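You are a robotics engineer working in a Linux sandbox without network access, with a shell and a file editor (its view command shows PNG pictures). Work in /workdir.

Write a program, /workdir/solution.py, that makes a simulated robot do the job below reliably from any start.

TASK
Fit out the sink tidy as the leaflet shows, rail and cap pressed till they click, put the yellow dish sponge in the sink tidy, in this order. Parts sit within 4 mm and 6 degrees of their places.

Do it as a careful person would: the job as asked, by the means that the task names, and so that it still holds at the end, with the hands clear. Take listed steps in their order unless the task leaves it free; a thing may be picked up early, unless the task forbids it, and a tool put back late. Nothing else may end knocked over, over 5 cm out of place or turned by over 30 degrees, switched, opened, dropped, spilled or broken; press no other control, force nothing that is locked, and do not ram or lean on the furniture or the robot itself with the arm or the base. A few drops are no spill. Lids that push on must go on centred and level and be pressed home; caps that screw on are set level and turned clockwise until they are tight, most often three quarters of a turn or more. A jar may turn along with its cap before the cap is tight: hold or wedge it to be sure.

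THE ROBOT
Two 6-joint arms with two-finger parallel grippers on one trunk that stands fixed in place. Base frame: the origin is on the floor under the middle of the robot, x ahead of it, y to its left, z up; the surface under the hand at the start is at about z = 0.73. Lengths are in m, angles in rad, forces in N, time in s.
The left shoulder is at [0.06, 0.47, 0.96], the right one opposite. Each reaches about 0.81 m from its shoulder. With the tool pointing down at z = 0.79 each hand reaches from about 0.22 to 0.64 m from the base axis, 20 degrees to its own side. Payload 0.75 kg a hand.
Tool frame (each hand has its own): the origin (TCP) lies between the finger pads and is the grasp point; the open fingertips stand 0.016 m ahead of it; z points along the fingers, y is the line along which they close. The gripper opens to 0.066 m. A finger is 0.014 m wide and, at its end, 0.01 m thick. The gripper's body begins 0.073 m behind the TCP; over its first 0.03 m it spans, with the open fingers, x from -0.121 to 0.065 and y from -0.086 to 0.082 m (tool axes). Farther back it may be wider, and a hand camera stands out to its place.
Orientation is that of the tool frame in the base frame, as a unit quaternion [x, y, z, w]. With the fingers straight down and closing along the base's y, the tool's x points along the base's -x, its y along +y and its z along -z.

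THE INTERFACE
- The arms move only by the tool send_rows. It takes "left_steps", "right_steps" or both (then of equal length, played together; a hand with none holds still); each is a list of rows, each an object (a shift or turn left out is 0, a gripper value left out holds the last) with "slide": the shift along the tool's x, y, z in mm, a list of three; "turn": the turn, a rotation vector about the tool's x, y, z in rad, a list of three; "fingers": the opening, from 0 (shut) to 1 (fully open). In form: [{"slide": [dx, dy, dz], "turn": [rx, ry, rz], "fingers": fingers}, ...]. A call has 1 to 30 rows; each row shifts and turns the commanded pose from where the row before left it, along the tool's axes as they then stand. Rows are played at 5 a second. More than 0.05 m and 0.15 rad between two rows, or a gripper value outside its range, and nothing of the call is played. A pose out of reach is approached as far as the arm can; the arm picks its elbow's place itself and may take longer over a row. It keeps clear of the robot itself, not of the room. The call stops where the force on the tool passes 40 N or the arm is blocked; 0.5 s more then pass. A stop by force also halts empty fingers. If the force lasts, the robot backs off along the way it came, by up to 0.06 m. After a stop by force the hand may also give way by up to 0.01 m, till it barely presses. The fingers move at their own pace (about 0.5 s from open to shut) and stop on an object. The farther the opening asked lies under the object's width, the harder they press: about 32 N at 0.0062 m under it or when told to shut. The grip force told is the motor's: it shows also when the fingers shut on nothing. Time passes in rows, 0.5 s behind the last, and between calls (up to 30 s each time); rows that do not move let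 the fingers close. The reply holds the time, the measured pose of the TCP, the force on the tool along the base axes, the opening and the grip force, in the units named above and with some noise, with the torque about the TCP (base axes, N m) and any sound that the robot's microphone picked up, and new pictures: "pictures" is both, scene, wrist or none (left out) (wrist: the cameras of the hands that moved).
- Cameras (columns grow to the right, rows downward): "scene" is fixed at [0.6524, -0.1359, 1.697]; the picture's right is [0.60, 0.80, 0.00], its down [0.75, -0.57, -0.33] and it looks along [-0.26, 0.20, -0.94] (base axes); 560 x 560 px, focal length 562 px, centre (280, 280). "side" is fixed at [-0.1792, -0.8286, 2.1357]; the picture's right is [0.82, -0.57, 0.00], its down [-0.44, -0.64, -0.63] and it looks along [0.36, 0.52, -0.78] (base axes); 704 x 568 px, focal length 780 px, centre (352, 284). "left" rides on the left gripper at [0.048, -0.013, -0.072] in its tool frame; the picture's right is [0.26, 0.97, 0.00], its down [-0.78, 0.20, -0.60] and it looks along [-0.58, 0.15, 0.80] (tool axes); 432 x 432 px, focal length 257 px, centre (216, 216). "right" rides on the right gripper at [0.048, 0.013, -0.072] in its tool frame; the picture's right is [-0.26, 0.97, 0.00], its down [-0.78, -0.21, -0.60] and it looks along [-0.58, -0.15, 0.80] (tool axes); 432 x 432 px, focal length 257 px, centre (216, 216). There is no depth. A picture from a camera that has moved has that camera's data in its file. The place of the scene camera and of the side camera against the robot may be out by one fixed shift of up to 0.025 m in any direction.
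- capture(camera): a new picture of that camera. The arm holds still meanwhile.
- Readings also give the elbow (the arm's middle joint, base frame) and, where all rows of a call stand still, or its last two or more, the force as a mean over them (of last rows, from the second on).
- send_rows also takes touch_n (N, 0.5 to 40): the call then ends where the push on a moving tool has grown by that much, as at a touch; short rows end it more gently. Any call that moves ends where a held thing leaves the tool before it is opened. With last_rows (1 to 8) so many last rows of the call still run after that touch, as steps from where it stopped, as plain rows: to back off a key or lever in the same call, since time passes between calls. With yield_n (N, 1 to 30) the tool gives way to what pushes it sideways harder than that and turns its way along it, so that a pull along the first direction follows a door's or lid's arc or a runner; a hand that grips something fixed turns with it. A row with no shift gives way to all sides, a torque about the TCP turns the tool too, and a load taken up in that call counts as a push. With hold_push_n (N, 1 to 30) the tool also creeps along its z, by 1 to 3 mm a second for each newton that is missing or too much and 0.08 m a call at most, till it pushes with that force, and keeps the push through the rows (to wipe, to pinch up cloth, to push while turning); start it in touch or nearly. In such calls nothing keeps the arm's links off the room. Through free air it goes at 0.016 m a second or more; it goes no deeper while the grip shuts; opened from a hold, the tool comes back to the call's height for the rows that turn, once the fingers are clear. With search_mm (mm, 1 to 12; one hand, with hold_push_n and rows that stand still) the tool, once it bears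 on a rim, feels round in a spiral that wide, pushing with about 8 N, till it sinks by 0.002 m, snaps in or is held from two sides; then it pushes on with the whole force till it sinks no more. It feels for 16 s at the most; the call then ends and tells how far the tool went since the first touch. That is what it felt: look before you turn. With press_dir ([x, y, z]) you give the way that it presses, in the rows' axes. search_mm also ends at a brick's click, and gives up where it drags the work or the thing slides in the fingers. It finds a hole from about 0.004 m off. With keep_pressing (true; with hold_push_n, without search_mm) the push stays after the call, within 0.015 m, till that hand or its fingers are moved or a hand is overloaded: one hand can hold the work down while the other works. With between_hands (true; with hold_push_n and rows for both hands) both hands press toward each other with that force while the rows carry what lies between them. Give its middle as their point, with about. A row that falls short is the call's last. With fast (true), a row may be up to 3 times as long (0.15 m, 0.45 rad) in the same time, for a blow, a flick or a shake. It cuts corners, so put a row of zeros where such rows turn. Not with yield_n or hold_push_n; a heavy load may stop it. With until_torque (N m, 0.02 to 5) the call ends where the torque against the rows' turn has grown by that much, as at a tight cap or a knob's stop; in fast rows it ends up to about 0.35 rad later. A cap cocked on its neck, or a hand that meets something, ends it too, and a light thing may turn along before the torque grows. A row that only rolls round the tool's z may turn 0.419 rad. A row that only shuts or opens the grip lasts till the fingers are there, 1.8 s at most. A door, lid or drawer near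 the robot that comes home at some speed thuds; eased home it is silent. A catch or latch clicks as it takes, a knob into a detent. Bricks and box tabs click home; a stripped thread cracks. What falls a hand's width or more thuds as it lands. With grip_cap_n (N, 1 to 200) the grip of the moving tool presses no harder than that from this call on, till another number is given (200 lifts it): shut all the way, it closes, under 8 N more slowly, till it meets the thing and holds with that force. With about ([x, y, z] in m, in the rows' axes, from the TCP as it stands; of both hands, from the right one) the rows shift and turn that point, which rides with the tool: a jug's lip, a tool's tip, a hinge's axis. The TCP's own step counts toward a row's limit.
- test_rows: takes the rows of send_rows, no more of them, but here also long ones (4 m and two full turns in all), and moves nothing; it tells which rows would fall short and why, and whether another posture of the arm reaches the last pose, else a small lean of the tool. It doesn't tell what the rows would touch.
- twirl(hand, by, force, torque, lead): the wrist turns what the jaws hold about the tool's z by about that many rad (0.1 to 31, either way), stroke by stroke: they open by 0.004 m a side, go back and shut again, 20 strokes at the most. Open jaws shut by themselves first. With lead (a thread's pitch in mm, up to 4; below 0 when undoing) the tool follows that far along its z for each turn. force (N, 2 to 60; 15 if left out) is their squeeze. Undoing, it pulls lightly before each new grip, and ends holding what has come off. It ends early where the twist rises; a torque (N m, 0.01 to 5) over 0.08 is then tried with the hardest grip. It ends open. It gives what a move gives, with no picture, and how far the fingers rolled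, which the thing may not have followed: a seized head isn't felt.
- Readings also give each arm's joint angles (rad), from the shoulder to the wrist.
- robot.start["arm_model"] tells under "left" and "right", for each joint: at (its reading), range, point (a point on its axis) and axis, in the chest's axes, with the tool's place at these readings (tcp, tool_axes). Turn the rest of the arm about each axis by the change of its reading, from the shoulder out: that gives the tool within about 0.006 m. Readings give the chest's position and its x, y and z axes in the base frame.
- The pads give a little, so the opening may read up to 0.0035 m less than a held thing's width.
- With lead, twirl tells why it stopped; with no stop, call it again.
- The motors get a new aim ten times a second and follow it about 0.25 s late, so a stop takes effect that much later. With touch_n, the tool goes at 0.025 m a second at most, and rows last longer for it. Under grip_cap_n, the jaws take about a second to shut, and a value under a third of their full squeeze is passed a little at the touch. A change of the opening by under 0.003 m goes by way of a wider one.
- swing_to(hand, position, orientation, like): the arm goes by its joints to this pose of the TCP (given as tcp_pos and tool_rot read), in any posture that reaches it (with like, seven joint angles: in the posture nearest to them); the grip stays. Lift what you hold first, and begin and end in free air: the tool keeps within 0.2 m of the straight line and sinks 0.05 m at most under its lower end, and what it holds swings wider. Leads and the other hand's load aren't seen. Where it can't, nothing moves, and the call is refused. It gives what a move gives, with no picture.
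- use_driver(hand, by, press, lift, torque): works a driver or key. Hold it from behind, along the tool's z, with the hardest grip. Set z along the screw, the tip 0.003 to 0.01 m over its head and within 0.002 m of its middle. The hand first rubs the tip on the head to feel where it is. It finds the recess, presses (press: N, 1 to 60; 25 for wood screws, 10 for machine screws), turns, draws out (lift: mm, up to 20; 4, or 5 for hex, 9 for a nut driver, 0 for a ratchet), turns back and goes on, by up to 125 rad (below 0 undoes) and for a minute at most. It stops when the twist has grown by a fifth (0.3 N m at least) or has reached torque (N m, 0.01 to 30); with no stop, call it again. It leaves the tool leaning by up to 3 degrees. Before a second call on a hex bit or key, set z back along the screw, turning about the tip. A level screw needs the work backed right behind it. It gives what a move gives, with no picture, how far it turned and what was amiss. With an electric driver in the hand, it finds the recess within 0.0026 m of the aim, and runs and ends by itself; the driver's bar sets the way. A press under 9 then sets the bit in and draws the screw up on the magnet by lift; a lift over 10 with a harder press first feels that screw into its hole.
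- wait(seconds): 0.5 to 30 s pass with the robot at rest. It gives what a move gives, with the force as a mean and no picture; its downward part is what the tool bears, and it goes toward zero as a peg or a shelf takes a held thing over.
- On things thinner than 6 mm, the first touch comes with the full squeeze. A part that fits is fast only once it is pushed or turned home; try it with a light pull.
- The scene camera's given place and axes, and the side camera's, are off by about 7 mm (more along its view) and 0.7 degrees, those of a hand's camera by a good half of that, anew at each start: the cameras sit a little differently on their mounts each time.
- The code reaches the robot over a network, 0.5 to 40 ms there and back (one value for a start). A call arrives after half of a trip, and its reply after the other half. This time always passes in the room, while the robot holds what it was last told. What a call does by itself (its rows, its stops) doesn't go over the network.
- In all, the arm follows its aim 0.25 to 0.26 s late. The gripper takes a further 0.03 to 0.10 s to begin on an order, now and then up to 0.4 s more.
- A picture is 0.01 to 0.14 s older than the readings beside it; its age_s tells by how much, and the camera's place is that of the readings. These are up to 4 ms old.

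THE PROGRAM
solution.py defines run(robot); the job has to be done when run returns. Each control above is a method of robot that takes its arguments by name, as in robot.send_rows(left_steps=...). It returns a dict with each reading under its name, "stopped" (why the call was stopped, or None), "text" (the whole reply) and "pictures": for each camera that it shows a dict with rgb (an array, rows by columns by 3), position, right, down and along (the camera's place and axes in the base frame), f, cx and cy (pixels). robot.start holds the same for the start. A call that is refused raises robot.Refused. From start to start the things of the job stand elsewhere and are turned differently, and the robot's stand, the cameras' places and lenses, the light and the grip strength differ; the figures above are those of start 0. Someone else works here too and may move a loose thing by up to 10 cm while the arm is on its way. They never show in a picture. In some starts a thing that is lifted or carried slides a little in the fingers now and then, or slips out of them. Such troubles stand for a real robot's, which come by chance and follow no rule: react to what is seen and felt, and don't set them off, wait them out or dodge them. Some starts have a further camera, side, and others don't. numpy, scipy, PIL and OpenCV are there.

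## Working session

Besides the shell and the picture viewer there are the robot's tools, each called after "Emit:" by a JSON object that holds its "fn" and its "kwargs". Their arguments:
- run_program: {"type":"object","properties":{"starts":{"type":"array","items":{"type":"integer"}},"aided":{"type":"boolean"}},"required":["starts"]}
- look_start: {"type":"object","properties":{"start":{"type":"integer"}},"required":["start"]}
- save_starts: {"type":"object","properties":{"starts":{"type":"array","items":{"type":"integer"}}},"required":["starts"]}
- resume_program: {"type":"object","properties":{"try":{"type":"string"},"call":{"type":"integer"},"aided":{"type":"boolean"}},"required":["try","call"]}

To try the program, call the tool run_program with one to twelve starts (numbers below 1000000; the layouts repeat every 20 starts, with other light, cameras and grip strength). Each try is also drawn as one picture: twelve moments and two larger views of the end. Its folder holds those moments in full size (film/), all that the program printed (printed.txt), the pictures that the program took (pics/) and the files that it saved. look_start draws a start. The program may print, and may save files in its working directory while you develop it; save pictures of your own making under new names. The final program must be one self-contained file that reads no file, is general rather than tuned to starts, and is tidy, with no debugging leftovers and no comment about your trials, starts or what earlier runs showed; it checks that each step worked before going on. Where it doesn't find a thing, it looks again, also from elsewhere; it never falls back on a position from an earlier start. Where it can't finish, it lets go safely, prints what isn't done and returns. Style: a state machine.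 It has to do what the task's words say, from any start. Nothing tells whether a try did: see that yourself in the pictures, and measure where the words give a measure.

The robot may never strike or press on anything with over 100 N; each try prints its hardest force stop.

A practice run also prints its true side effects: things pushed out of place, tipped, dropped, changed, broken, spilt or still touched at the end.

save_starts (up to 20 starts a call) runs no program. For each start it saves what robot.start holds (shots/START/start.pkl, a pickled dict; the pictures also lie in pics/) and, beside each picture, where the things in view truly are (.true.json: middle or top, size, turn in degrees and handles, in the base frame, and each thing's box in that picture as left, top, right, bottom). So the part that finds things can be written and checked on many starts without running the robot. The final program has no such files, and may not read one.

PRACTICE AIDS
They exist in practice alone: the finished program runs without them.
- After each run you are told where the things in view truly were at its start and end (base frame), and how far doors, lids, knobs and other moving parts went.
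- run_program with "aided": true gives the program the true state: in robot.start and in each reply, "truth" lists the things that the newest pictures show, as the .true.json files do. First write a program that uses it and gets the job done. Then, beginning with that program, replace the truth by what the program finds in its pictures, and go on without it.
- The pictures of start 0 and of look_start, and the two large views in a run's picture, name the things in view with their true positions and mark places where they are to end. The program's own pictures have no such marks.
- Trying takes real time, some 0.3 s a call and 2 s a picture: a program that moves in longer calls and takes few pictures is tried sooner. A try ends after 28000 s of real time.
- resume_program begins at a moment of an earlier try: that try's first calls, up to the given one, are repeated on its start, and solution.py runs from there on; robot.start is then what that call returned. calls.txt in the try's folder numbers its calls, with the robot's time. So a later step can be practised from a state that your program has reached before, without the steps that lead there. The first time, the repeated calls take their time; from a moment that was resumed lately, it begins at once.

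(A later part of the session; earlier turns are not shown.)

```bash
cd /workdir && cat src/j_steps.py
```

```text
# ---------------------------------------------------------------- the steps of the leaflet

def seats(points, count, tilts=(0,), half_length=0):
    """Poses of a thing on its base, each with a cost for being tilted or off the first point."""
    return [((norm(np.subtract(point, points[0])) / 32) ** 2 + (tilt / 25) ** 2,
             shift(MM * (point + UP * half_length * abs(np.sin(tilt * DEG)))) @ spin @ pose(ry(tilt * DEG)))
            for point, spin, tilt in product(points, spins(count), tilts)]


PITCHES = (-30, -15, 0, 10, 20, 30, 40)
LEANING = PITCHES + (-42, 48, 58)
STEEP = LEANING + (-135, -120, -105, -88, -70, -55, 70, 88, 105, 120)
ACROSS = tuple(side * pitch for pitch in (45, 60, 75, 90, 105, 120, 135) for side in (1, -1))
ROLLS = (0,) + tuple(side * roll for roll in (15, 28, 40, 55, 68, 78, 88, 100, 115, 130) for side in (1, -1))


@dataclass(eq=False)
class Grasp:
    cost: float
    T: np.ndarray       # the tool's pose in the thing's frame
    width: float        # between the fingers
    square: tuple       # the thing's axes that shut fingers turn square to the line along which they close
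    firm: bool          # good enough to seat the thing, not only to lay it down elsewhere

    @property
    def wide(self):
        return min(self.width + 0.02, FULL_WIDTH)

    @property
    def loose(self):
        return self.width + 0.009


def grasps(width, points, depths=(0,), yaws=(0,), pitches=PITCHES, rolls=(0,), cost=0, square=(2,), firm=True):
    """Grasps that reach so far past a point; leaning and later choices cost more."""
    return [Grasp(cost + aside + (pitch / 45) ** 2 + (roll / 35) ** 2 + (depths[0] - depth) / 8,
                  tool_pose(T[:3, 3], yaw * DEG, pitch * DEG, roll * DEG) @ shift(0, 0, depth * MM), width * MM, square, firm)
            for (aside, T), depth, yaw, pitch, roll in product(seats(points, 1), depths, yaws, pitches, rolls)]


@dataclass(eq=False)
class Step:
    name: str
    base: str           # the thing that it goes into or onto, or None for the table
    seats: list         # (cost, pose on the base) when it is home
    symmetry: list
    grasps: list
    depth: float        # from first meeting the base to being home
    play: float         # how well it has to be aimed
    clicks: bool = False
    watched: tuple = ()     # points of it that its own hand's camera cannot see
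    squeeze: float = 200
    slack: tuple = (2.8 * MM, 4 * DEG)

    def towards(self, base, local):
        """The same move, but to another place."""
        return replace(self, base=base, seats=[(0, local @ spin) for spin in self.symmetry], clicks=False,
                       depth=self.depth if base else 0.01, play=self.play if base else 3 * MM)

    def is_home(self, belief, lenience=1):
        if self.name not in belief.things or self.base not in belief.things or belief.parent[self.name] in HANDS:
            return False
        local = inv(belief.pose(self.base)) @ belief.pose(self.name)
        turn = wrap(yaw_of(local), np.pi) if self.name in ("grid", "rail") else 0
        errors = norm((local[:3, 3] - self.seats[0][1][:3, 3]) * [1, 1, 0.6]), np.hypot(tilt_of(local), turn)
        return all(error < lenience * limit for error, limit in zip(errors, self.slack))


STEPS = [
    Step("grid", "tidy", seats([(-31.1, 0, 5)], 2), spins(2),
         grasps(11.6, [(87, 0, 53), (87, 12, 53), (87, -12, 53)], yaws=(90, -90), pitches=LEANING + (-55, 70), square=(1, 2)),
         depth=0.031, play=1.2 * MM),
    Step("rail", "tidy", seats([(-31.1, 73.6, 7.5)], 2), spins(2),
         grasps(14.4, [(0, 0, 114.6), (-30, 0, 114.6)], (3.6, -10, -12.5), pitches=PITCHES + (48,), rolls=ROLLS, square=(0,))
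         + grasps(7.4, [(75, 0, 70), (75, 0, 40)], (-9, -12), (90, -90), ACROSS, (0, 15, -15, 30, -30), firm=False),
         depth=0.0295, play=1.0 * MM, clicks=True, watched=((-75, 0, 3), (75, 0, 3)),
         slack=(6 * MM, 6 * DEG)),
    Step("bottle", "tidy", seats([(94.7, 31.4, 5)], 24), spins(24),
         grasps(51.4, [(0, 0, 68)], (0, -10), pitches=STEEP) + grasps(51.4, [(0, 0, 40), (0, 0, 15)], (-5,), pitches=STEEP, cost=3),
         depth=0.031, play=1.2 * MM),
    Step("cap", "bottle", seats([(0, 0, 97.5)], 24), spins(24), grasps(27.2, [(0, 0, 11)], (-8.5, -12), pitches=STEEP),
         depth=0.0095, play=1.0 * MM, clicks=True, slack=(6 * MM, 10 * DEG)),
    Step("brush", "tidy", seats([(94.9, -31.2, 5)], 24), spins(24),
         grasps(37.4, [(0, 0, 64)], (-6, -11), pitches=STEEP) + grasps(46, [(0, 0, 30), (0, 0, 14)], (-6,), pitches=STEEP, cost=3),
         depth=0.031, play=1.0 * MM),
    Step("sponge", "tidy", seats([(-31, 0, 12), (-45, 0, 12), (-15, 0, 12), (-45, 0, 22), (-15, 0, 22)], 24, (0, -25, 25), 43),
         spins(2), grasps(54, [(0, 0, 29), (-15, 0, 29), (15, 0, 29)], pitches=LEANING, square=(0, 2)),
         depth=0.024, play=4 * MM, squeeze=8, slack=(35 * MM, 25 * DEG)),
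]
IN_BLOCK = ("block", shift(0, 0, 0.008))
HOVER = 0.015
NEAR = 0.035
LIFT = 0.05
SKIM = 0.002
EASY, HARD = 2.5, 9.0


def plan_place(room, step, grasp):
    """The cost and the pose of the seat that a hand with this grasp gets into and out of with most ease."""
    base, options = room.belief.pose(step.base), []

    def joints(T):
        return room.belief.joints_for(room.hand, T)
    for cost, seat in step.seats if grasp.firm or not step.base else ():
        T = base @ seat @ grasp.T
        if strain(joints(T)) < np.inf:
            options.append((cost + max(strain(joints(near)) for near in (T, raised(T, LIFT), backed(T))), seat))

    def tightness(seat):
        T, worst = base @ seat @ grasp.T, 0
        for near in [T] + [move(T, k * BACK_OFF / 3) for k in (1, 2, 3) for move in (raised, backed)]:
            worst = max(worst, crowding(room.clearance(joints(near), grasp.loose))) if worst < np.inf else worst
        return worst
    return cheapest(options, tightness)


def free_spots(belief, name, rest, ground):
    """Poses of a thing on the known and free part of the table: some midway between the arms, some handy for one."""
    dots = np.vstack([apply(belief.pose(other), SHAPES[other].dots) for other in belief.things if other != name])
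    corners = apply(rest, SHAPES[name].points)
    low, high = corners.min(0)[:2], corners.max(0)[:2]
    spots = np.mgrid[0.2:0.7:0.02, -0.5:0.5:0.02].reshape(2, -1).T
    reach = np.array([norm(spots - SHOULDER[hand][:2], axis=1) for hand in HANDS])
    turns = [0] if name in ROUND and rest is UPRIGHT else np.arange(0, 360, 45) * DEG
    for yaw, unhandy in product(turns, (reach.max(0), abs(reach.min(0) - 0.42))):
        chosen = []
        for spot in spots[np.argsort(unhandy)]:
            T = on_table(*spot, yaw)
            if overhang(ground, apply(T, corners)) < 0 and all(norm(spot - other) > 0.05 for other in chosen):
                local = apply(inv(T), dots)[:, :2]
                if np.maximum(low - local, local - high).max(1).min() > 0.02:
                    chosen.append(spot)
                    yield T @ rest
            if len(chosen) == max(2, 8 // len(turns)):
                break


class Planner:
    """Finds the easiest way home for a thing: straight, or by way of the table, upright or lying.

    After setbacks the costs are shuffled a little, so that other grasps get their turn.
    """

    def __init__(self, belief, step, ground, setbacks=0):
        self.belief, self.step, self.ground = belief, step, ground
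        self.here = step.towards(None, belief.pose(step.name))
        whims = np.random.default_rng(setbacks).uniform(0, 2 * np.clip(setbacks - 1, 0, 3), 2 * len(step.grasps))
        self.grasps = sorted(((grasp.cost + whim, grasp, hand) for whim, (grasp, hand) in zip(whims, product(step.grasps, HANDS))),
                             key=lambda entry: entry[0])
        rooms = {hand: Room(belief, hand, without=[step.name]) for hand in HANDS}
        self.ease = lru_cache(None)(lambda hand, place, grasp: plan_place(rooms[hand], place, grasp))

    def move(self, places, limit):
        """The cost, hand and grasp of the easiest move between two places."""
        best = (np.inf, None, None)
        for cost, grasp, hand in self.grasps:
            for place in places:
                cost += self.ease(hand, place, grasp)[0] if cost < limit else np.inf
            if cost < limit:
                best, limit = (cost, hand, grasp), cost
        return best

    def detours(self, rest):
        """Pairs of a free spot on the table and a place to go on to from there, with what the rest of the way costs."""
        step = self.step
        block = [step.towards(*IN_BLOCK)] * ("block" in self.belief.things) if step.name == "rail" else None
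        if step.name == "rail" and rest is UPRIGHT:
            yield from ((spot, step, 0.5) for spot in block)
            return
        for T in free_spots(self.belief, step.name, rest, self.ground):
            spot = step.towards(None, T)
            yield spot, step, 0.5
            if rest is not UPRIGHT:
                stands = block if step.name == "rail" else [step.towards(None, on_table(*T[:2, 3]))]
                yield from ((spot, stand, 3) for stand in stands)

    def plan(self):
        """The step, hand and grasp of the next move; no hand if there is none."""
        name, target = self.step.name, self.step
        least, hand, grasp = self.move((self.here, target), np.inf)
        note("direct", name, least, hand)  # dev
        ways = [(EASY, UPRIGHT)] + [(HARD, resting(name, TOPPLED[name][0]))] * int(tilt_of(self.belief.pose(name)) > 1)
        seating = self.move((target,), least)[0]
        for good_enough, rest in ways:
            for spot, onward, extra in self.detours(rest) if least > good_enough + seating or not hand else ():
                first = self.move((self.here, spot), least - extra)
                cost = first[0] + extra + self.move((onward, spot), least - extra - first[0])[0]
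                if cost < least:
                    least, target, (hand, grasp) = cost, spot, first[1:]
                    note("detour", spot.seats[0][1][:2, 3], first[0], cost)  # dev
        if hand:
            held = self.ease(hand, self.here, grasp)[1]
            grasp = replace(grasp, T=inv(self.belief.pose(name)) @ held @ grasp.T)
        return target, hand, grasp
```

```bash
cd /workdir && cat src/k_job.py
```

```text
# ---------------------------------------------------------------- the job

THINGS = ("leaflet", "tidy", "block", "rail", "sponge", "bowl", "grid", "bottle", "brush", "cap")
LOOKOUTS = [(hand, backward(hand, tool_pose((0.36, side * y, 1.0), 0, -15 * DEG)))
            for y in (0.08, 0.3) for hand, side in zip(HANDS[::-1], (-1, 1))]
MOST_VISITS = 16


def squared(grasp, local):
    """A thing's pose in the hand once the fingers have drawn it to their middle and turned it square."""
    for axis in grasp.square:
        way = local[:3, axis]
        local = pose(rot(np.cross(way, way * [1, 0, 1]))) @ local
    return shift(0, -(local @ grasp.T)[1, 3], 0) @ local


class Job:
    """The state machine: each state does its part, checks it and returns the next state."""

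    def __init__(self, robot):
        self.robot, self.belief = robot, Belief(robot.start)
        self.arms = {hand: Arm(robot, self.belief, hand) for hand in HANDS}
        self.step, self.hand, self.eyes = STEPS[0], "left", ()
        self.grasp = self.seat = self.origin = self.ground = None
        self.done, self.clicked, self.strays = set(), set(), set()
        self.exercises = list(product(HANDS, ("grid", "tidy")))
        self.attempts, self.setbacks, self.sides = Counter(), Counter(), {}
        self.visit, self.stopping = 0, False

    def run(self):
        state, visits = self.survey, Counter()
        while state:
            key = (self.step.name, self.step.base, self.stopping, state)
            self.visit = visits[key] = visits[key] + 1
            note("STATE", state.__name__, self.step.name, self.hand)  # dev
            try:
                state = state() if self.visit <= MOST_VISITS else self.give_up
            except self.robot.Refused as refusal:
                print("The robot refused a call:", refusal)
                state = None if state == self.let_go else self.give_up
        left = [step.name for step in self.review()]
        print("Not done: " + ", ".join(left) if left else "The tidy is fitted out and the sponge is in it.")

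    # ---- what the states share

    @property
    def arm(self):
        return self.arms[self.hand]

    @property
    def in_hand(self):
        return self.belief.local[self.step.name]

    def holding(self):
        return 0.55 * self.grasp.width < self.arm.width < self.grasp.width + 0.004

    def load(self, hand):
        """The shape of what a hand holds and its pose in the hand, if there is any."""
        belief = self.belief
        return next(((SHAPES[name], belief.local[name]) for name in belief.things if belief.parent[name] == hand), None)

    def review(self):
        """The steps still to do; a part that has had several attempts need not be quite so well centred."""
        self.done = {step.name for step in STEPS if step.is_home(self.belief, min(0.9 + 0.1 * self.attempts[step.name], 1.35))
                     and (step.name in self.clicked or not step.clicks)}
        return [step for step in STEPS if step.name not in self.done]

    def capture(self, *cameras):
        belief = self.belief
        belief.take(self.robot.wait(seconds=0.5))
        return [belief.view(name, belief.listen(self.robot.capture(camera=name))["pictures"][name]) for name in cameras]

    def look(self, *cameras):
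        """Brings the belief up to date; tells for each thing in sight whether it was found."""
        for name in self.belief.trackable():
            held = self.belief.parent[name] in HANDS
            self.belief.loosen(name, spread((0.5, 0.2, 0.5), (0.25, 0.6, 0.3)) if held else spread((0.15, 0.15, 0), (0, 0, 0.1)))
        views = self.capture(*cameras)
        note_before(self, views)  # dev
        found = track(self.belief, views)
        if self.belief.rides_on("rail", HANDS) and set(HANDS) <= set(cameras):
            unroll(self.belief, views)
        note_after(self, views)  # dev
        return found

    def find(self, views, name, area=WORK_AREA):
        """Searches for a thing; one that was lost may lie in any way, or have dropped into its holder."""
        holders = [IN_BLOCK] * (name == "rail")
        if name == "bowl":
            area = around(self.belief.pose("sponge"), 0.1) if "sponge" in self.belief.things else area
        if name not in self.strays:
            return discover(self.belief, views, name, area, rests_of(name)[:name != "rail"], holders)
        holders += [(step.base, step.seats[0][1]) for step in STEPS if step.name == name]
        return discover(self.belief, views, name, area, rests_of(name), holders)

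    def lose(self, name):
        self.belief.forget(name)
        self.strays.add(name)

    def travel(self, hand, q):
        """Takes a hand, with what it holds, through free air to these joint angles."""
        if abs(q - self.arms[hand].q).max() < 0.05:
            return True
        load = self.load(hand)
        path = Room(self.belief, hand).route(q, load)
        return path is not None and self.arms[hand].follow(path, step=0.025 if load else 0.04, rest=2)

    def park(self):
        return all([self.travel(hand, PARK[hand]) for hand in (OTHER[self.hand], self.hand)])

    def watch(self, hands, targets, shunned=np.zeros(3)):
        """Takes the best placed of these hands to where its camera sees the target points; gives the camera."""
        cost, q, hand = min((best_viewpoint(self.belief, hand, targets, shunned) + (hand,) for hand in hands), key=lambda v: v[0])
        note("watch", hand, cost)  # dev
        if q is None or not self.arms[hand].grip(FULL_WIDTH) or not self.travel(hand, q):
            return ()
        return (hand,)

    def study(self, hands, name):
        """Takes pictures of where a thing is, from close by and from the scene camera."""
        self.park()
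        T = raised(self.belief.pose(name), 0.02)
        shunned = self.sides.pop(name, np.zeros(3))
        views = self.capture("scene", *self.watch(hands, apply(T, SHAPES[name].dots[::20]), shunned))
        self.sides[name] = views[-1].T[:3, 2] * (name in self.strays)
        return views

    def opening(self, T):
        """The opening that leaves most room on both sides of the fingers at this tool pose; None if there is none."""
        room, q = Room(self.belief, self.hand, without=[self.step.name]), self.belief.joints_for(self.hand, T)
        widths = np.linspace(self.grasp.wide, self.grasp.loose, 4)
        free = [min(room.clearance(q, width), (width - self.grasp.width) / 2) + 0.05 * width for width in widths]
        return widths[np.argmax(free)] if room.clearance(q, widths[-1]) > -BRUSH_BY - 0.002 else None

    def grasp_pose(self):
        return self.belief.pose(self.step.name) @ self.grasp.T

    def home_pose(self, height):
        """The tool pose that has the held thing so far above its seat."""
        return raised(self.belief.pose(self.step.base) @ self.seat @ inv(self.in_hand), height)

    def misfit(self):
        """How the held thing stands off its seat."""
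        return gap(self.belief.pose(self.step.base) @ self.seat, self.belief.pose(self.step.name))

    def sink(self, height):
        """Lowers the held thing to a height over its seat; tells how far short it stays."""
        self.arm.glide(self.arm.pose, raised(self.arm.pose, height - self.misfit()[2]))
        note("sink", height / MM, self.misfit() / spread(1, 1))  # dev
        return self.misfit()[2] - height

    # ---- states: finding the things

    def survey(self):
        """Clears the view, and finds out how the hand cameras sit from where they see the fingers."""
        for hand, arm in self.arms.items():
            arm.swing(PARK[hand])
        for view in self.capture(*HANDS):
            self.belief.fit([view], [(view.name, "finger+"), (view.name, "finger-")])
        return self.seek

    def seek(self):
        """Searches for the things whose place is not known, from more and more viewpoints."""
        belief = self.belief
        for hand, q in [(None, None)] + LOOKOUTS:
            if not (self.park() and (hand is None or self.travel(hand, q))):
                continue
            scene, *close = self.capture("scene", *HANDS)
            note_before(self, [scene] + close)  # dev
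            for views in ([scene], close):
                track(belief, views)
                for name in THINGS:
                    if name not in belief.things:
                        self.find(views, name)
            note_after(self, [scene] + close)  # dev
            if all(name in belief.things for name in ["tidy"] + [step.name for step in STEPS]):
                return self.calibrate
        return self.give_up

    def calibrate(self):
        """Lets each hand's camera see the larger parts from close by, which shows how its arm is out."""
        while self.exercises:
            hand, name = self.exercises.pop()
            views = self.study([hand], name)
            note_before(self, views)  # dev
            track(self.belief, views)
            note_after(self, views)  # dev
        return self.choose

    def inspect(self):
        """Sees from close by how a thing lies that was lost and found again."""
        belief = self.belief
        name = min(self.strays.intersection(belief.things))
        T, views = belief.pose(name), self.study(HANDS, name)
        note_before(self, views)  # dev
        belief.forget(name)
        track(belief, views)
        found = self.find(views, name, around(T @ shift(SHAPES[name].middle), 0.12))
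        note_after(self, views)  # dev
        if not found:
            belief.things.append(name)
        self.strays.remove(name)
        return self.choose

    def choose(self):
        """Checks all things with the hands out of the way, and plans the next move."""
        belief = self.belief
        if self.stopping or not self.park():
            return self.give_up
        missing = [name for name, found in self.look("scene").items() if not found and name not in self.done]
        for name in missing:
            self.lose(name)
        if missing:
            return self.seek
        if self.strays.intersection(belief.things):
            return self.inspect
        if not self.review():
            return None
        if "sponge" not in self.done and "bowl" in belief.things:
            discover(belief, self.capture("scene"), "bowl", around(belief.pose("bowl"), 0.12))
        if self.ground is None:
            self.ground = known_ground(belief)
        step = self.review()[0]
        step, hand, self.grasp = Planner(belief, step, self.ground, self.setbacks[step.name]).plan()
        self.attempts[step.name] += 1
        if hand is None:
            return self.choose if self.attempts[step.name] < 6 else self.give_up
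        self.step, self.hand = step, hand
        return self.approach

    # ---- states: taking a thing

    def approach(self):
        """Goes to a hand's width from the thing and sees whether all is still as planned."""
        goal = self.grasp_pose()
        if not (self.arm.grip(self.grasp.wide) and self.travel(self.hand, self.belief.joints_for(self.hand, backed(goal)))):
            self.setbacks[self.step.name] += 1
            return self.choose
        found = self.look(self.hand, "scene")
        if not found.get(self.step.name):
            self.strays.add(self.step.name)
        moved = norm(gap(goal, self.grasp_pose()) * [1, 1, 1, 0.1, 0.1, 0.1])
        wanted = self.step.name in [step.name for step in self.review()]
        return self.line_up if wanted and found.get(self.step.name) and moved < 0.015 else self.choose

    def line_up(self):
        """Brings the open fingers in line with the thing."""
        goal = backed(self.grasp_pose(), NEAR)
        if not (self.opening(self.grasp_pose()) and self.arm.arrive(goal, goal[:3, 2], tolerance=1.5 * MM, tries=3)):
            return self.retreat
        found = self.look(self.hand, "scene")
        off = norm((inv(self.arm.pose) @ self.grasp_pose())[:2, 3])
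        if not found.get(self.step.name):
            self.strays.add(self.step.name)
        if not found.get(self.step.name) or off > 0.015 or self.visit % 5 == 0:
            return self.retreat
        return self.take if off < 2.5 * MM else self.line_up

    def take(self):
        """Goes around the thing and shuts the fingers on it."""
        belief, step, arm = self.belief, self.step, self.arm
        width = self.opening(self.grasp_pose())
        if width is None or not (width == self.grasp.wide or arm.grip(width)):
            return self.retreat
        arm.glide(arm.pose, backed(arm.pose, -(inv(arm.pose) @ self.grasp_pose())[2, 3]), 0.004, touch_n=18)
        self.look(self.hand)
        local = inv(arm.pose) @ belief.pose(step.name)
        note("before shut", gap(np.eye(4), local @ self.grasp.T) / spread(1, 1), "open", width / MM)  # dev
        if norm((local @ self.grasp.T)[:3, 3]) > 5 * MM:
            return self.retreat
        arm.grip(0, grip_cap_n=step.squeeze)
        note("width", arm.width / MM)  # dev
        if not self.holding():
            arm.grip(width, grip_cap_n=200)
            return self.retreat
        self.origin, self.eyes = (belief.parent[step.name], belief.local[step.name]), (self.hand,)
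        nearly_home = step.base and step.is_home(belief, 3) and not step.clicks and step.name != "sponge"
        if nearly_home:
            there = inv(belief.pose(step.base)) @ belief.pose(step.name)
            self.seat = min((seat for _, seat in step.seats), key=lambda seat: norm(gap(seat, there)))
        self.clicked.discard(step.name)
        belief.hang(step.name, self.hand, squared(self.grasp, local), spread((1, 0.4, 1), (0.6, 1.2, 0.7)))
        return self.judge if nearly_home else self.lift

    def retreat(self):
        self.setbacks[self.step.name] += 1
        self.arm.line(backed(self.arm.pose), step=0.01, learn=False)
        return self.choose

    def lift(self):
        self.arm.line(raised(self.arm.pose, LIFT), step=0.008, rest=2)
        if self.origin[0]:
            self.belief.loosen(self.origin[0], spread((2, 2, 0), (0, 0, 1)))
        if not self.holding():
            return self.recover
        self.look(self.hand, "scene")
        return self.carry

    # ---- states: seating it

    def carry(self):
        """Takes the thing to just above its seat."""
        belief, step = self.belief, self.step
        self.eyes = (self.hand,)
        self.travel(OTHER[self.hand], PARK[OTHER[self.hand]])
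        _, self.seat = plan_place(Room(belief, self.hand), step, replace(self.grasp, T=inv(self.in_hand)))
        if self.seat is None:
            return self.give_up
        arrived = self.travel(self.hand, belief.joints_for(self.hand, self.home_pose(step.depth + HOVER)))
        if not self.holding():
            return self.recover
        self.look(self.hand, "scene")
        if not arrived or norm(self.misfit()[:2]) > 0.02:
            return self.carry
        return self.call_helper if step.watched and step.base else self.aim

    def call_helper(self):
        """Has the other hand's camera watch where the thing meets its seat."""
        T = self.belief.pose(self.step.name)
        points = apply(T, MM * np.array(self.step.watched or [(0, 0, 0)]))
        self.eyes = (self.hand,) + self.watch([OTHER[self.hand]], np.vstack([points, points - HOVER * UP]), T[:3, 1])
        if not self.holding():
            return self.recover
        self.look(*self.eyes, "scene")
        return self.aim

    def aim(self):
        """Lines the thing up with its seat until the pictures agree."""
        step = self.step
        self.arm.arrive(self.home_pose(step.depth + 0.004), -UP, self.in_hand[:3, 3], step.play)
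        if not self.holding():
            return self.recover
        found = self.look(*self.eyes)
        note("aimed", self.misfit() / spread(1, 1), "doubt", self.belief.doubt(step.name, step.base) / MM)  # dev
        if found.get(step.base) is False or norm(self.misfit()[:2]) > 0.02:
            self.look(self.hand, "scene")
            return self.carry
        return self.insert if norm(self.misfit() * [1, 1, 0, 0.05, 0.05, 0.05]) < 1.6 * step.play else self.aim

    def insert(self):
        """Lowers the thing, first just far enough to feel whether it catches on a rim."""
        step, self.belief.heard = self.step, ""
        if self.sink(step.depth - 0.009) > 0.0065:
            return self.withdraw
        self.sink(-0.001 if step.clicks else SKIM)
        return self.press if step.clicks else self.judge

    def judge(self):
        """Sees whether the thing is down and in the middle of its place."""
        if not self.holding():
            return self.recover
        self.look(*self.eyes)
        off = self.misfit()
        note("   seen", off / spread(1, 1))  # dev
        if off[2] > SKIM + 2 * self.step.play + 0.002:
            return self.withdraw
        return self.release if norm(off[:2]) < self.step.play * (0.8 + 0.15 * self.visit) else self.centre

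    def centre(self):
        """Shifts the thing, just clear of the floor, to the middle of its place."""
        for _ in range(4):
            self.arm.line(self.home_pose(SKIM), step=0.002)
            note("centre", self.misfit() / spread(1, 1))  # dev
            if norm(self.misfit()[:2]) < 0.7 * self.step.play:
                break
        return self.judge

    def press(self):
        """Presses harder and harder until the part clicks."""
        step, arm, belief = self.step, self.arm, self.belief
        rest = arm.command
        if not self.holding():
            return self.recover
        for force in (4, 8, 12, 16, 20):
            pressed = arm.push(rest, force, self.in_hand[:3, 3])
            note("press", force, self.misfit() / spread(1, 1), arm.reply[self.hand + "_mean force"], belief.heard)  # dev
            if "snap" in belief.heard or not pressed or norm(self.misfit()[:2]) > 0.006:
                break
        if pressed:
            arm.push(rest, 0, self.in_hand[:3, 3])
        self.look(*self.eyes)
        note("   seen", self.misfit() / spread(1, 1))  # dev
        if "snap" in belief.heard:
            self.clicked.add(step.name)
            return self.release
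        return self.withdraw

    def withdraw(self):
        """Lifts a thing that caught, for another try."""
        self.arm.line(raised(self.arm.pose, self.step.depth + HOVER - self.misfit()[2]), step=0.004, learn=False)
        if not self.holding():
            return self.recover
        self.belief.loosen(self.step.name, spread((1, 0, 1), 1.5))
        return self.call_helper

    def release(self):
        belief, step, arm = self.belief, self.step, self.arm
        local, seat = inv(belief.pose(step.base)) @ belief.pose(step.name), step.seats[0][1]
        arm.grip(self.opening(arm.pose) or self.grasp.loose, grip_cap_n=200)
        settled = pose(rz(yaw_of(local @ inv(seat))) @ seat[:3, :3], [*local[:2, 3], seat[2, 3]])
        belief.hang(step.name, step.base, local if tilt_of(seat) > 1 else settled, spread((1.5, 1.5, 1), 1.5) * step.play / MM)
        self.travel(OTHER[self.hand], PARK[OTHER[self.hand]])
        arm.line(backed(arm.pose), step=0.01, rest=2)
        return self.check

    def check(self):
        """Sees where the thing has come to stand."""
        step = self.step
        for name in self.belief.trackable():
            self.belief.loosen(name, spread((1, 1, 0), (0, 0, 0.5)))
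        found = self.look(self.hand, "scene")
        note("RESULT", step.name, found.get(step.name), self.misfit() / spread(1, 1))  # dev
        if not found.get(step.name):
            self.lose(step.name)
            return self.seek
        self.review()
        return self.choose

    # ---- states: when things go wrong

    def recover(self):
        """Clears the hand that a thing has slipped out of."""
        note("SLIP", self.step.name, self.belief.pose(self.step.name)[:3, 3])  # dev
        self.lose(self.step.name)
        self.arm.line(raised(self.arm.pose, 0.05), step=0.01, learn=False)
        self.arm.grip(FULL_WIDTH, grip_cap_n=200)
        return self.seek

    def give_up(self):
        """Takes a held thing back to where it came from."""
        first, self.stopping = not self.stopping, True
        if first and self.load(self.hand):
            self.step = self.step.towards(*self.origin)
            return self.carry
        return self.let_go

    def let_go(self):
        """Lowers what is still held until it touches, opens the fingers and clears the hands."""
        arm, load = self.arm, self.load(self.hand)
        if load:
            arm.line(raised(arm.pose, TABLE_Z - lowest(load[0], arm.pose @ load[1])), step=0.004, learn=False, touch_n=10)
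            arm.grip(self.grasp.wide, grip_cap_n=200)
            self.belief.hang(self.step.name, None, self.belief.pose(self.step.name), spread(10, 10))
            arm.line(backed(arm.pose), step=0.01)
        self.park()


def run(robot):
    Job(robot).run()
```

```bash
cd /workdir && cat src/a_geom.py src/b_shape.py src/c_models.py src/e_kin.py
```

```text
from collections import Counter
from copy import deepcopy
from dataclasses import dataclass, replace
from functools import cached_property, lru_cache
from itertools import product

import cv2
import numpy as np
from scipy.ndimage import distance_transform_edt, map_coordinates, maximum_filter
from scipy.spatial import ConvexHull
from scipy.spatial.transform import Rotation

DEG = np.pi / 180
MM = 0.001
TABLE_Z = 0.73
UP = np.array([0.0, 0.0, 1.0])
HANDS = ("left", "right")
inv = np.linalg.inv
norm = np.linalg.norm


# ---------------------------------------------------------------- poses

def rot(v):
    return cv2.Rodrigues(np.asarray(v, float))[0]


def rotvec(T):
    return Rotation.from_matrix(T[:3, :3]).as_rotvec()


def pose(R=None, p=(0, 0, 0)):
    T = np.eye(4)
    if R is not None:
        T[:3, :3] = R
    T[:3, 3] = p
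    return T


def shift(x, y=None, z=None):
    return pose(None, x if y is None else (x, y, z))


def rx(a):
    c, s = np.cos(a), np.sin(a)
    return np.array([[1, 0, 0], [0, c, -s], [0, s, c]])


def ry(a):
    c, s = np.cos(a), np.sin(a)
    return np.array([[c, 0, s], [0, 1, 0], [-s, 0, c]])


def rz(a):
    c, s = np.cos(a), np.sin(a)
    return np.array([[c, -s, 0], [s, c, 0], [0, 0, 1]])


def on_table(x, y, yaw=0.0):
    return pose(rz(yaw), (x, y, TABLE_Z))


def spins(count):
    return [pose(rz(2 * np.pi * k / count)) for k in range(count)]


def yaw_of(T):
    return np.arctan2(T[1, 0], T[0, 0])


def tilt_of(T):
    return np.arccos(np.clip(T[2, 2], -1, 1))


def wrap(a, period=2 * np.pi):
    return (a + period / 2) % period - period / 2


def apply(T, points):
    return np.asarray(points, float) @ T[:3, :3].T + T[:3, 3]


def nudge(T, d):
    """T shifted by d[:3] and turned by d[3:] about its own origin, in base axes."""
    return pose(rot(d[3:]) @ T[:3, :3], T[:3, 3] + d[:3])


def gap(A, B):
    """The nudge that takes A to B."""
    return np.r_[B[:3, 3] - A[:3, 3], rotvec(B @ inv(A))]


def tool_pose(p, yaw=0.0, pitch=0.0, roll=0.0):
    """Fingers down, turned by yaw; pitch leans them to the way the camera faces, roll sideways."""
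    return pose(rz(yaw) @ rx(roll) @ ry(np.pi - pitch), p)


# ---------------------------------------------------------------- shapes

NOTHING, BLUE, ORANGE, WOOD, BLACK, YELLOW, PALE, STEEL, SLOT, RIM, HOLE, CHROME, BRISTLE, INK, FINGER, MASK = range(16)


class Shape:
    """A rigid union of convex solids, each given as (material, corner points)."""

    def __init__(self, solids):
        self.solids = [points for _, points in solids]
        self.points = np.vstack(self.solids)
        self.material = np.array([m for m, _ in solids])
        planes, first, edges, faces, owner, count = [], [], [], [], [], 0
        for k, (_, points) in enumerate(solids):
            hull = ConvexHull(points)
            first.append(sum(map(len, planes)))
            planes.append(np.unique(hull.equations.round(6), axis=0))
            for i, j in np.argwhere(hull.neighbors > np.arange(len(hull.neighbors))[:, None]):
                a, b = hull.equations[i], hull.equations[hull.neighbors[i, j]]
                if a[:3] @ b[:3] < 0.99999:
                    edges.append(np.delete(hull.simplices[i], j) + count)
                    faces.append((a, b))
                    owner.append(k)
            count += len(points)
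        self.planes, self.first = np.vstack(planes), np.array(first)
        self.edges, self.faces, self.owner = np.array(edges), np.array(faces), np.array(owner)
        self.centres = np.array([np.mean(p, axis=0) for _, p in solids])
        self.middle = (self.points.min(0) + self.points.max(0)) / 2
        self.radius = norm(self.points - self.middle, axis=1).max()

    @cached_property
    def dots(self):
        """Points all over the surface."""
        spacing, dots = np.clip(self.radius / 18, 0.005, 0.015), []
        for corners in self.solids:
            for a, b, c in corners[ConvexHull(corners).simplices]:
                n = 1 + int(max(norm(b - a), norm(c - a)) / spacing)
                u, v = np.triu_indices(n + 1)
                dots.append(a + np.outer(u, b - a) / n + np.outer(n - v, c - a) / n)
        dots = np.vstack(dots)
        return dots[np.unique((dots / spacing).round(), axis=0, return_index=True)[1]]

    def cast(self, origin, rays):
        """Depth and solid that each ray meets first; inf where it meets none."""
        depth, solid = np.full(len(rays), np.inf), np.zeros(len(rays), int)
        near = norm(np.cross(rays, self.middle - origin), axis=1) < self.radius * norm(rays, axis=1)
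        if near.any():
            slope = self.planes[:, :3].astype("f4") @ rays[near].T.astype("f4") + np.float32(1e-12)
            t = -(self.planes @ np.r_[origin, 1]).astype("f4")[:, None] / slope
            enter = np.maximum.reduceat(np.where(slope < 0, t, -9), self.first)
            leave = np.minimum.reduceat(np.where(slope > 0, t, 9), self.first)
            enter = np.where((enter < leave) & (enter > 0), enter, np.inf)
            depth[near], solid[near] = enter.min(0), enter.argmin(0)
        return depth, solid

    def distance(self, points):
        """A lower bound of each point's distance from the shape, below zero inside."""
        return np.maximum.reduceat(self.planes[:, :3] @ points.T + self.planes[:, 3:], self.first).min(0)


def box(x0, x1, y0, y1, z0, z1):
    return MM * np.array([(x, y, z) for x in (x0, x1) for y in (y0, y1) for z in (z0, z1)], float)


def disc(r, z, x=0.0, y=0.0, n=24):
    a = np.arange(n) * 2 * np.pi / n
    r = r * (1 + 3.3 / n ** 2)
    return MM * np.c_[x + r * np.cos(a), y + r * np.sin(a), np.full(n, z)]


def turned(profile, x=0.0, y=0.0, n=24):
    """A convex solid of revolution from (radius, height) pairs."""
    return np.vstack([disc(r, z, x, y, n) for r, z in profile])


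def rounded(hx, hy, r, z, x=0.0, y=0.0):
    a = np.array([k * 90 + j * 30 for k in range(4) for j in range(4)]) * DEG
    sx, sy = np.repeat([1, -1, -1, 1], 4), np.repeat([1, 1, -1, -1], 4)
    return MM * np.c_[x + sx * (hx - r) + r * np.cos(a), y + sy * (hy - r) + r * np.sin(a), np.full(16, z)]


def rod(a, b, r, n=16):
    a, b = np.array(a, float) * MM, np.array(b, float) * MM
    u = (b - a) / norm(b - a)
    circle = disc(r, 0, n=n) @ np.array([np.cross([0, 1, 0], u), [0, 1, 0], u])
    return np.vstack([a + circle, b + circle])


# ---------------------------------------------------------------- the things, in mm

def tidy_solids():
    """Origin under the middle of the body; x points to the pockets, y to the sockets."""
    rings = [rounded(124.8, 62.2, 4, 0), rounded(128, 65.7, 5, 32.1), rounded(128, 65.7, 5, 34.1),
             rounded(126.8, 64.5, 3.8, 35.1), rounded(122.3, 59.7, 1.5, 1.5), rounded(124, 61.7, 1, 35.1)]
    pieces = [[4 * k + j for j in range(4)] for k in range(4)] + [[4 * k + 3, (4 * k + 4) % 16] for k in range(4)]
    solids = [(BLUE, np.vstack([ring[piece] for ring in rings])) for piece in pieces]
    solids += [(BLUE, box(-123, 123, -60, 60, 1.5, 5)),
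               (BLUE, box(62.3, 65.9, -61, 61, 1, 34.2)), (RIM, box(62.3, 65.9, -57, 57, 34.2, 34.25)),
               (BLUE, box(64.1, 124, -1.8, 1.8, 1, 34.2)), (RIM, box(68, 120, -1.8, 1.8, 34.2, 34.25))]
    for x in (-106.2, 44.0):
        solids += [(BLUE, turned([(9, 0), (9, 34.3)], x, 73.6, 16)), (HOLE, turned([(4.2, 34.3), (4.2, 34.35)], x, 73.6, 16))]
    return solids


def grid_solids():
    solids = [(STEEL, box(-89.1, 89.1, -57.5, 57.5, 3.3, 4.8))]
    for s in (1, -1):
        solids += [(SLOT, box(x - 1.5, x + 1.5, s * 5.2, s * 48.9, 4.8, 4.85)) for x in np.linspace(-70, 70, 11)]
        tab = [rounded(5.8 - e, 18 - e, 3.5 - e, z, s * 87) for e, z in ((2, 41.8), (0, 43.8), (0, 57.1), (2, 59.1))]
        solids += [(BLACK, np.vstack(tab)), (MASK, box(s * 84, s * 87, -16, 16, 4.8, 41.8))]
    return solids


def rail_solids():
    """Origin midway between the feet of the legs."""
    bend = [(58.7 + 16.3 * np.cos(a), 98.3 + 16.3 * np.sin(a)) for a in np.linspace(0, np.pi / 2, 4)]
    wire = [(75, 0)] + bend + [(44.8, 114.6)]
    return [(BLACK, rod((-44.8, 0, 114.6), (44.8, 0, 114.6), 7.2))] + [
        (CHROME, rod((s * a[0], 0, a[1]), (s * b[0], 0, b[1]), 3.7, 12)) for s in (1, -1) for a, b in zip(wire, wire[1:])]


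def bowl_solids():
    bands = ((STEEL, ((98, 0), (94, 0), (123, 73), (119, 73))), (RIM, ((124, 73), (118, 73), (124, 74), (118, 74))))
    return [(material, MM * np.array([(r * np.cos(b), r * np.sin(b), z) for b in (a, a + np.pi / 12) for r, z in band]))
            for a in np.arange(24) * np.pi / 12 for material, band in bands]


def leaflet_solids():
    """A card that leans back from its lower edge, with the larger drawings on it."""
    lean = ry(-60 * DEG).T
    drawing = np.array([(h, y, z) for h, y in ((3, 45), (25, 18), (0, -45), (-27, -18)) for z in (0, 0.5)])
    centres = ((196, 152), (187, 52), (176, -49), (182, -150), (52, 53), (60, -50), (64, -151))
    return [(PALE, box(0, 306, -210, 210, -3, 0) @ lean)] + [(INK, MM * (drawing + (h, y, 0)) @ lean) for h, y in centres]


def finger_solids(side, across=(-1.1, 8.8), thickness=1.6):
    """In the tool frame, with the pad at y = 0."""
    tip = [(x, y, 15.6) for x in across for y in (-0.1, thickness)]
    middle = [(x, y, -25) for x in (-15.3, 17) for y in (3.7, 19)]
    root = [(x, y, z) for x, z, ys in ((25, -37, (5, 19)), (30, -49, (6, 25)), (-26, -56, (7, 24)), (10, -67, (8, 24)))
            for y in ys]
    return [(FINGER, MM * np.array(tip + middle) * [1, side, 1]), (MASK, MM * np.array(middle + root) * [1, side, 1])]


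SHAPES = {name: Shape(solids) for name, solids in {
    "tidy": tidy_solids(),
    "grid": grid_solids(),
    "rail": rail_solids(),
    "block": [(WOOD, box(-94.5, 94.5, -24.8, 24.8, 0, 39.3))],
    "bottle": [(ORANGE, turned([(23.5, 0), (25.7, 3), (25.7, 37.2)])), (PALE, turned([(25.7, 37.2), (25.7, 71.6)])),
               (ORANGE, turned([(25.7, 71.6), (25.7, 78.1), (23.8, 83.5), (14.4, 92.8)])),
               (ORANGE, turned([(13.8, 92.8), (13.8, 96.9)], n=16)),
               (ORANGE, turned([(9.2, 96.9), (9.2, 105.1), (8, 106.3)], n=16))],
    "cap": [(BLACK, turned([(13.6, 0), (13.6, 16.6), (12.6, 17.6)])), (BLACK, turned([(4.5, 17.6), (3.8, 26.4)], n=12))],
    "brush": [(BRISTLE, turned([(24.6, 0), (20.8, 23.7)])),
              (WOOD, turned([(20.8, 23.7), (22.8, 26.7), (22.8, 35.8), (12.4, 43.4)])),
              (WOOD, turned([(12.4, 48.8), (18.7, 56.6), (18.6, 72.1), (11.6, 77), (4, 78)])),
              (MASK, turned([(12, 43.4), (12, 48.8)], n=12))],
    "sponge": [(YELLOW, box(-43, 43, -27, 27, 7, 32)), (MASK, box(-43, 43, -27, 27, 0, 7))],
    "bowl": bowl_solids(),
    "leaflet": leaflet_solids(),
    "stand": [(MASK, box(-60, 178, -640, 640, 790, 833))],
    "finger+": finger_solids(1),
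    "finger-": finger_solids(-1),
    "gripper": [(MASK, np.vstack([box(-22, 22, -86, 86, -102, -73), box(-32, 32, -32, 32, -102, -76)])),
                (MASK, box(-121, -20, -28, 28, -145, -73)), (MASK, box(-38, 34, -38, 38, -230, -90))],
    "lens": [(MASK, box(36, 66, -26, 26, -98, -71))],
    "forearm": [(MASK, box(-30, 300, -38, 38, -30, 30))],
    "upper arm": [(MASK, box(-35, 35, -45, 45, -30, 330))],
}.items()}
PADDED = {name: Shape(finger_solids(side, (-7, 8.8), 10)) for name, side in (("finger+", 1), ("finger-", -1))}
# ---------------------------------------------------------------- arm geometry

UPPER_ARM, ELBOW_BEND, FOREARM, WRIST = np.hypot(0.3, 0.06), np.arctan2(0.06, 0.3), 0.3, 0.1997
LOWEST_JOINTS = np.array([-2.0, -1.0, 0.5, -1.9, 0.25, -2.9])
HIGHEST_JOINTS = np.array([2.0, 1.15, 2.6, 1.9, 2.1, 2.9])
FLANGE = ry(np.pi / 2)
SHOULDER = {"left": np.array([0.06, 0.47, 0.96]), "right": np.array([0.06, -0.47, 0.96])}


def links(hand, q):
    """Poses of upper arm, forearm and tool at these joint angles, and the tool's Jacobian."""
    upper = pose(rz(q[0]) @ ry(q[1] + ELBOW_BEND), SHOULDER[hand])
    fore = pose(rz(q[0]) @ ry(q[1] + q[2] - np.pi / 2), upper[:3, 3] + UPPER_ARM * upper[:3, 2])
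    wrist = fore[:3, 3] + FOREARM * fore[:3, 0]
    R = fore[:3, :3] @ rx(q[3]) @ ry(q[4])
    tool = pose(R @ rx(q[5]) @ FLANGE, wrist + WRIST * R[:, 0])
    axes = np.array([UP, upper[:3, 1], upper[:3, 1], fore[:3, 0], R[:, 1], R[:, 0]])
    pivots = np.array([upper[:3, 3], upper[:3, 3], fore[:3, 3], wrist, wrist, wrist])
    return upper, fore, tool, np.vstack([np.cross(axes, tool[:3, 3] - pivots).T, axes.T])


def forward(hand, q):
    return links(hand, q)[2]


def backward(hand, T):
    """Joint angles for a tool pose; out of reach the arm is stretched towards it."""
    wrist = T[:3, 3] - WRIST * T[:3, 2] - SHOULDER[hand]
    d = np.clip(norm(wrist), 0.05, UPPER_ARM + FOREARM - 1e-5)
    waist = np.arctan2(wrist[1], wrist[0])
    lift = np.arccos(wrist[2] / norm(wrist)) - np.arccos((UPPER_ARM ** 2 + d ** 2 - FOREARM ** 2) / (2 * UPPER_ARM * d))
    elbow = np.pi - np.arccos((UPPER_ARM ** 2 + FOREARM ** 2 - d ** 2) / (2 * UPPER_ARM * FOREARM))
    M = (rz(waist) @ ry(lift + elbow - np.pi / 2)).T @ T[:3, :3] @ FLANGE.T
    return np.array([waist, lift - ELBOW_BEND, elbow + ELBOW_BEND, np.arctan2(M[1, 0], -M[2, 0]),
                     np.arccos(np.clip(M[0, 0], -1, 1)), np.arctan2(M[0, 1], M[0, 2])])


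def room_in_joints(q):
    return min((q - LOWEST_JOINTS).min(), (HIGHEST_JOINTS - q).min())


def read_pose(reply, hand):
    return pose(Rotation.from_quat(reply[hand + "_tool_rot"]).as_matrix(), reply[hand + "_tcp_pos"])
```

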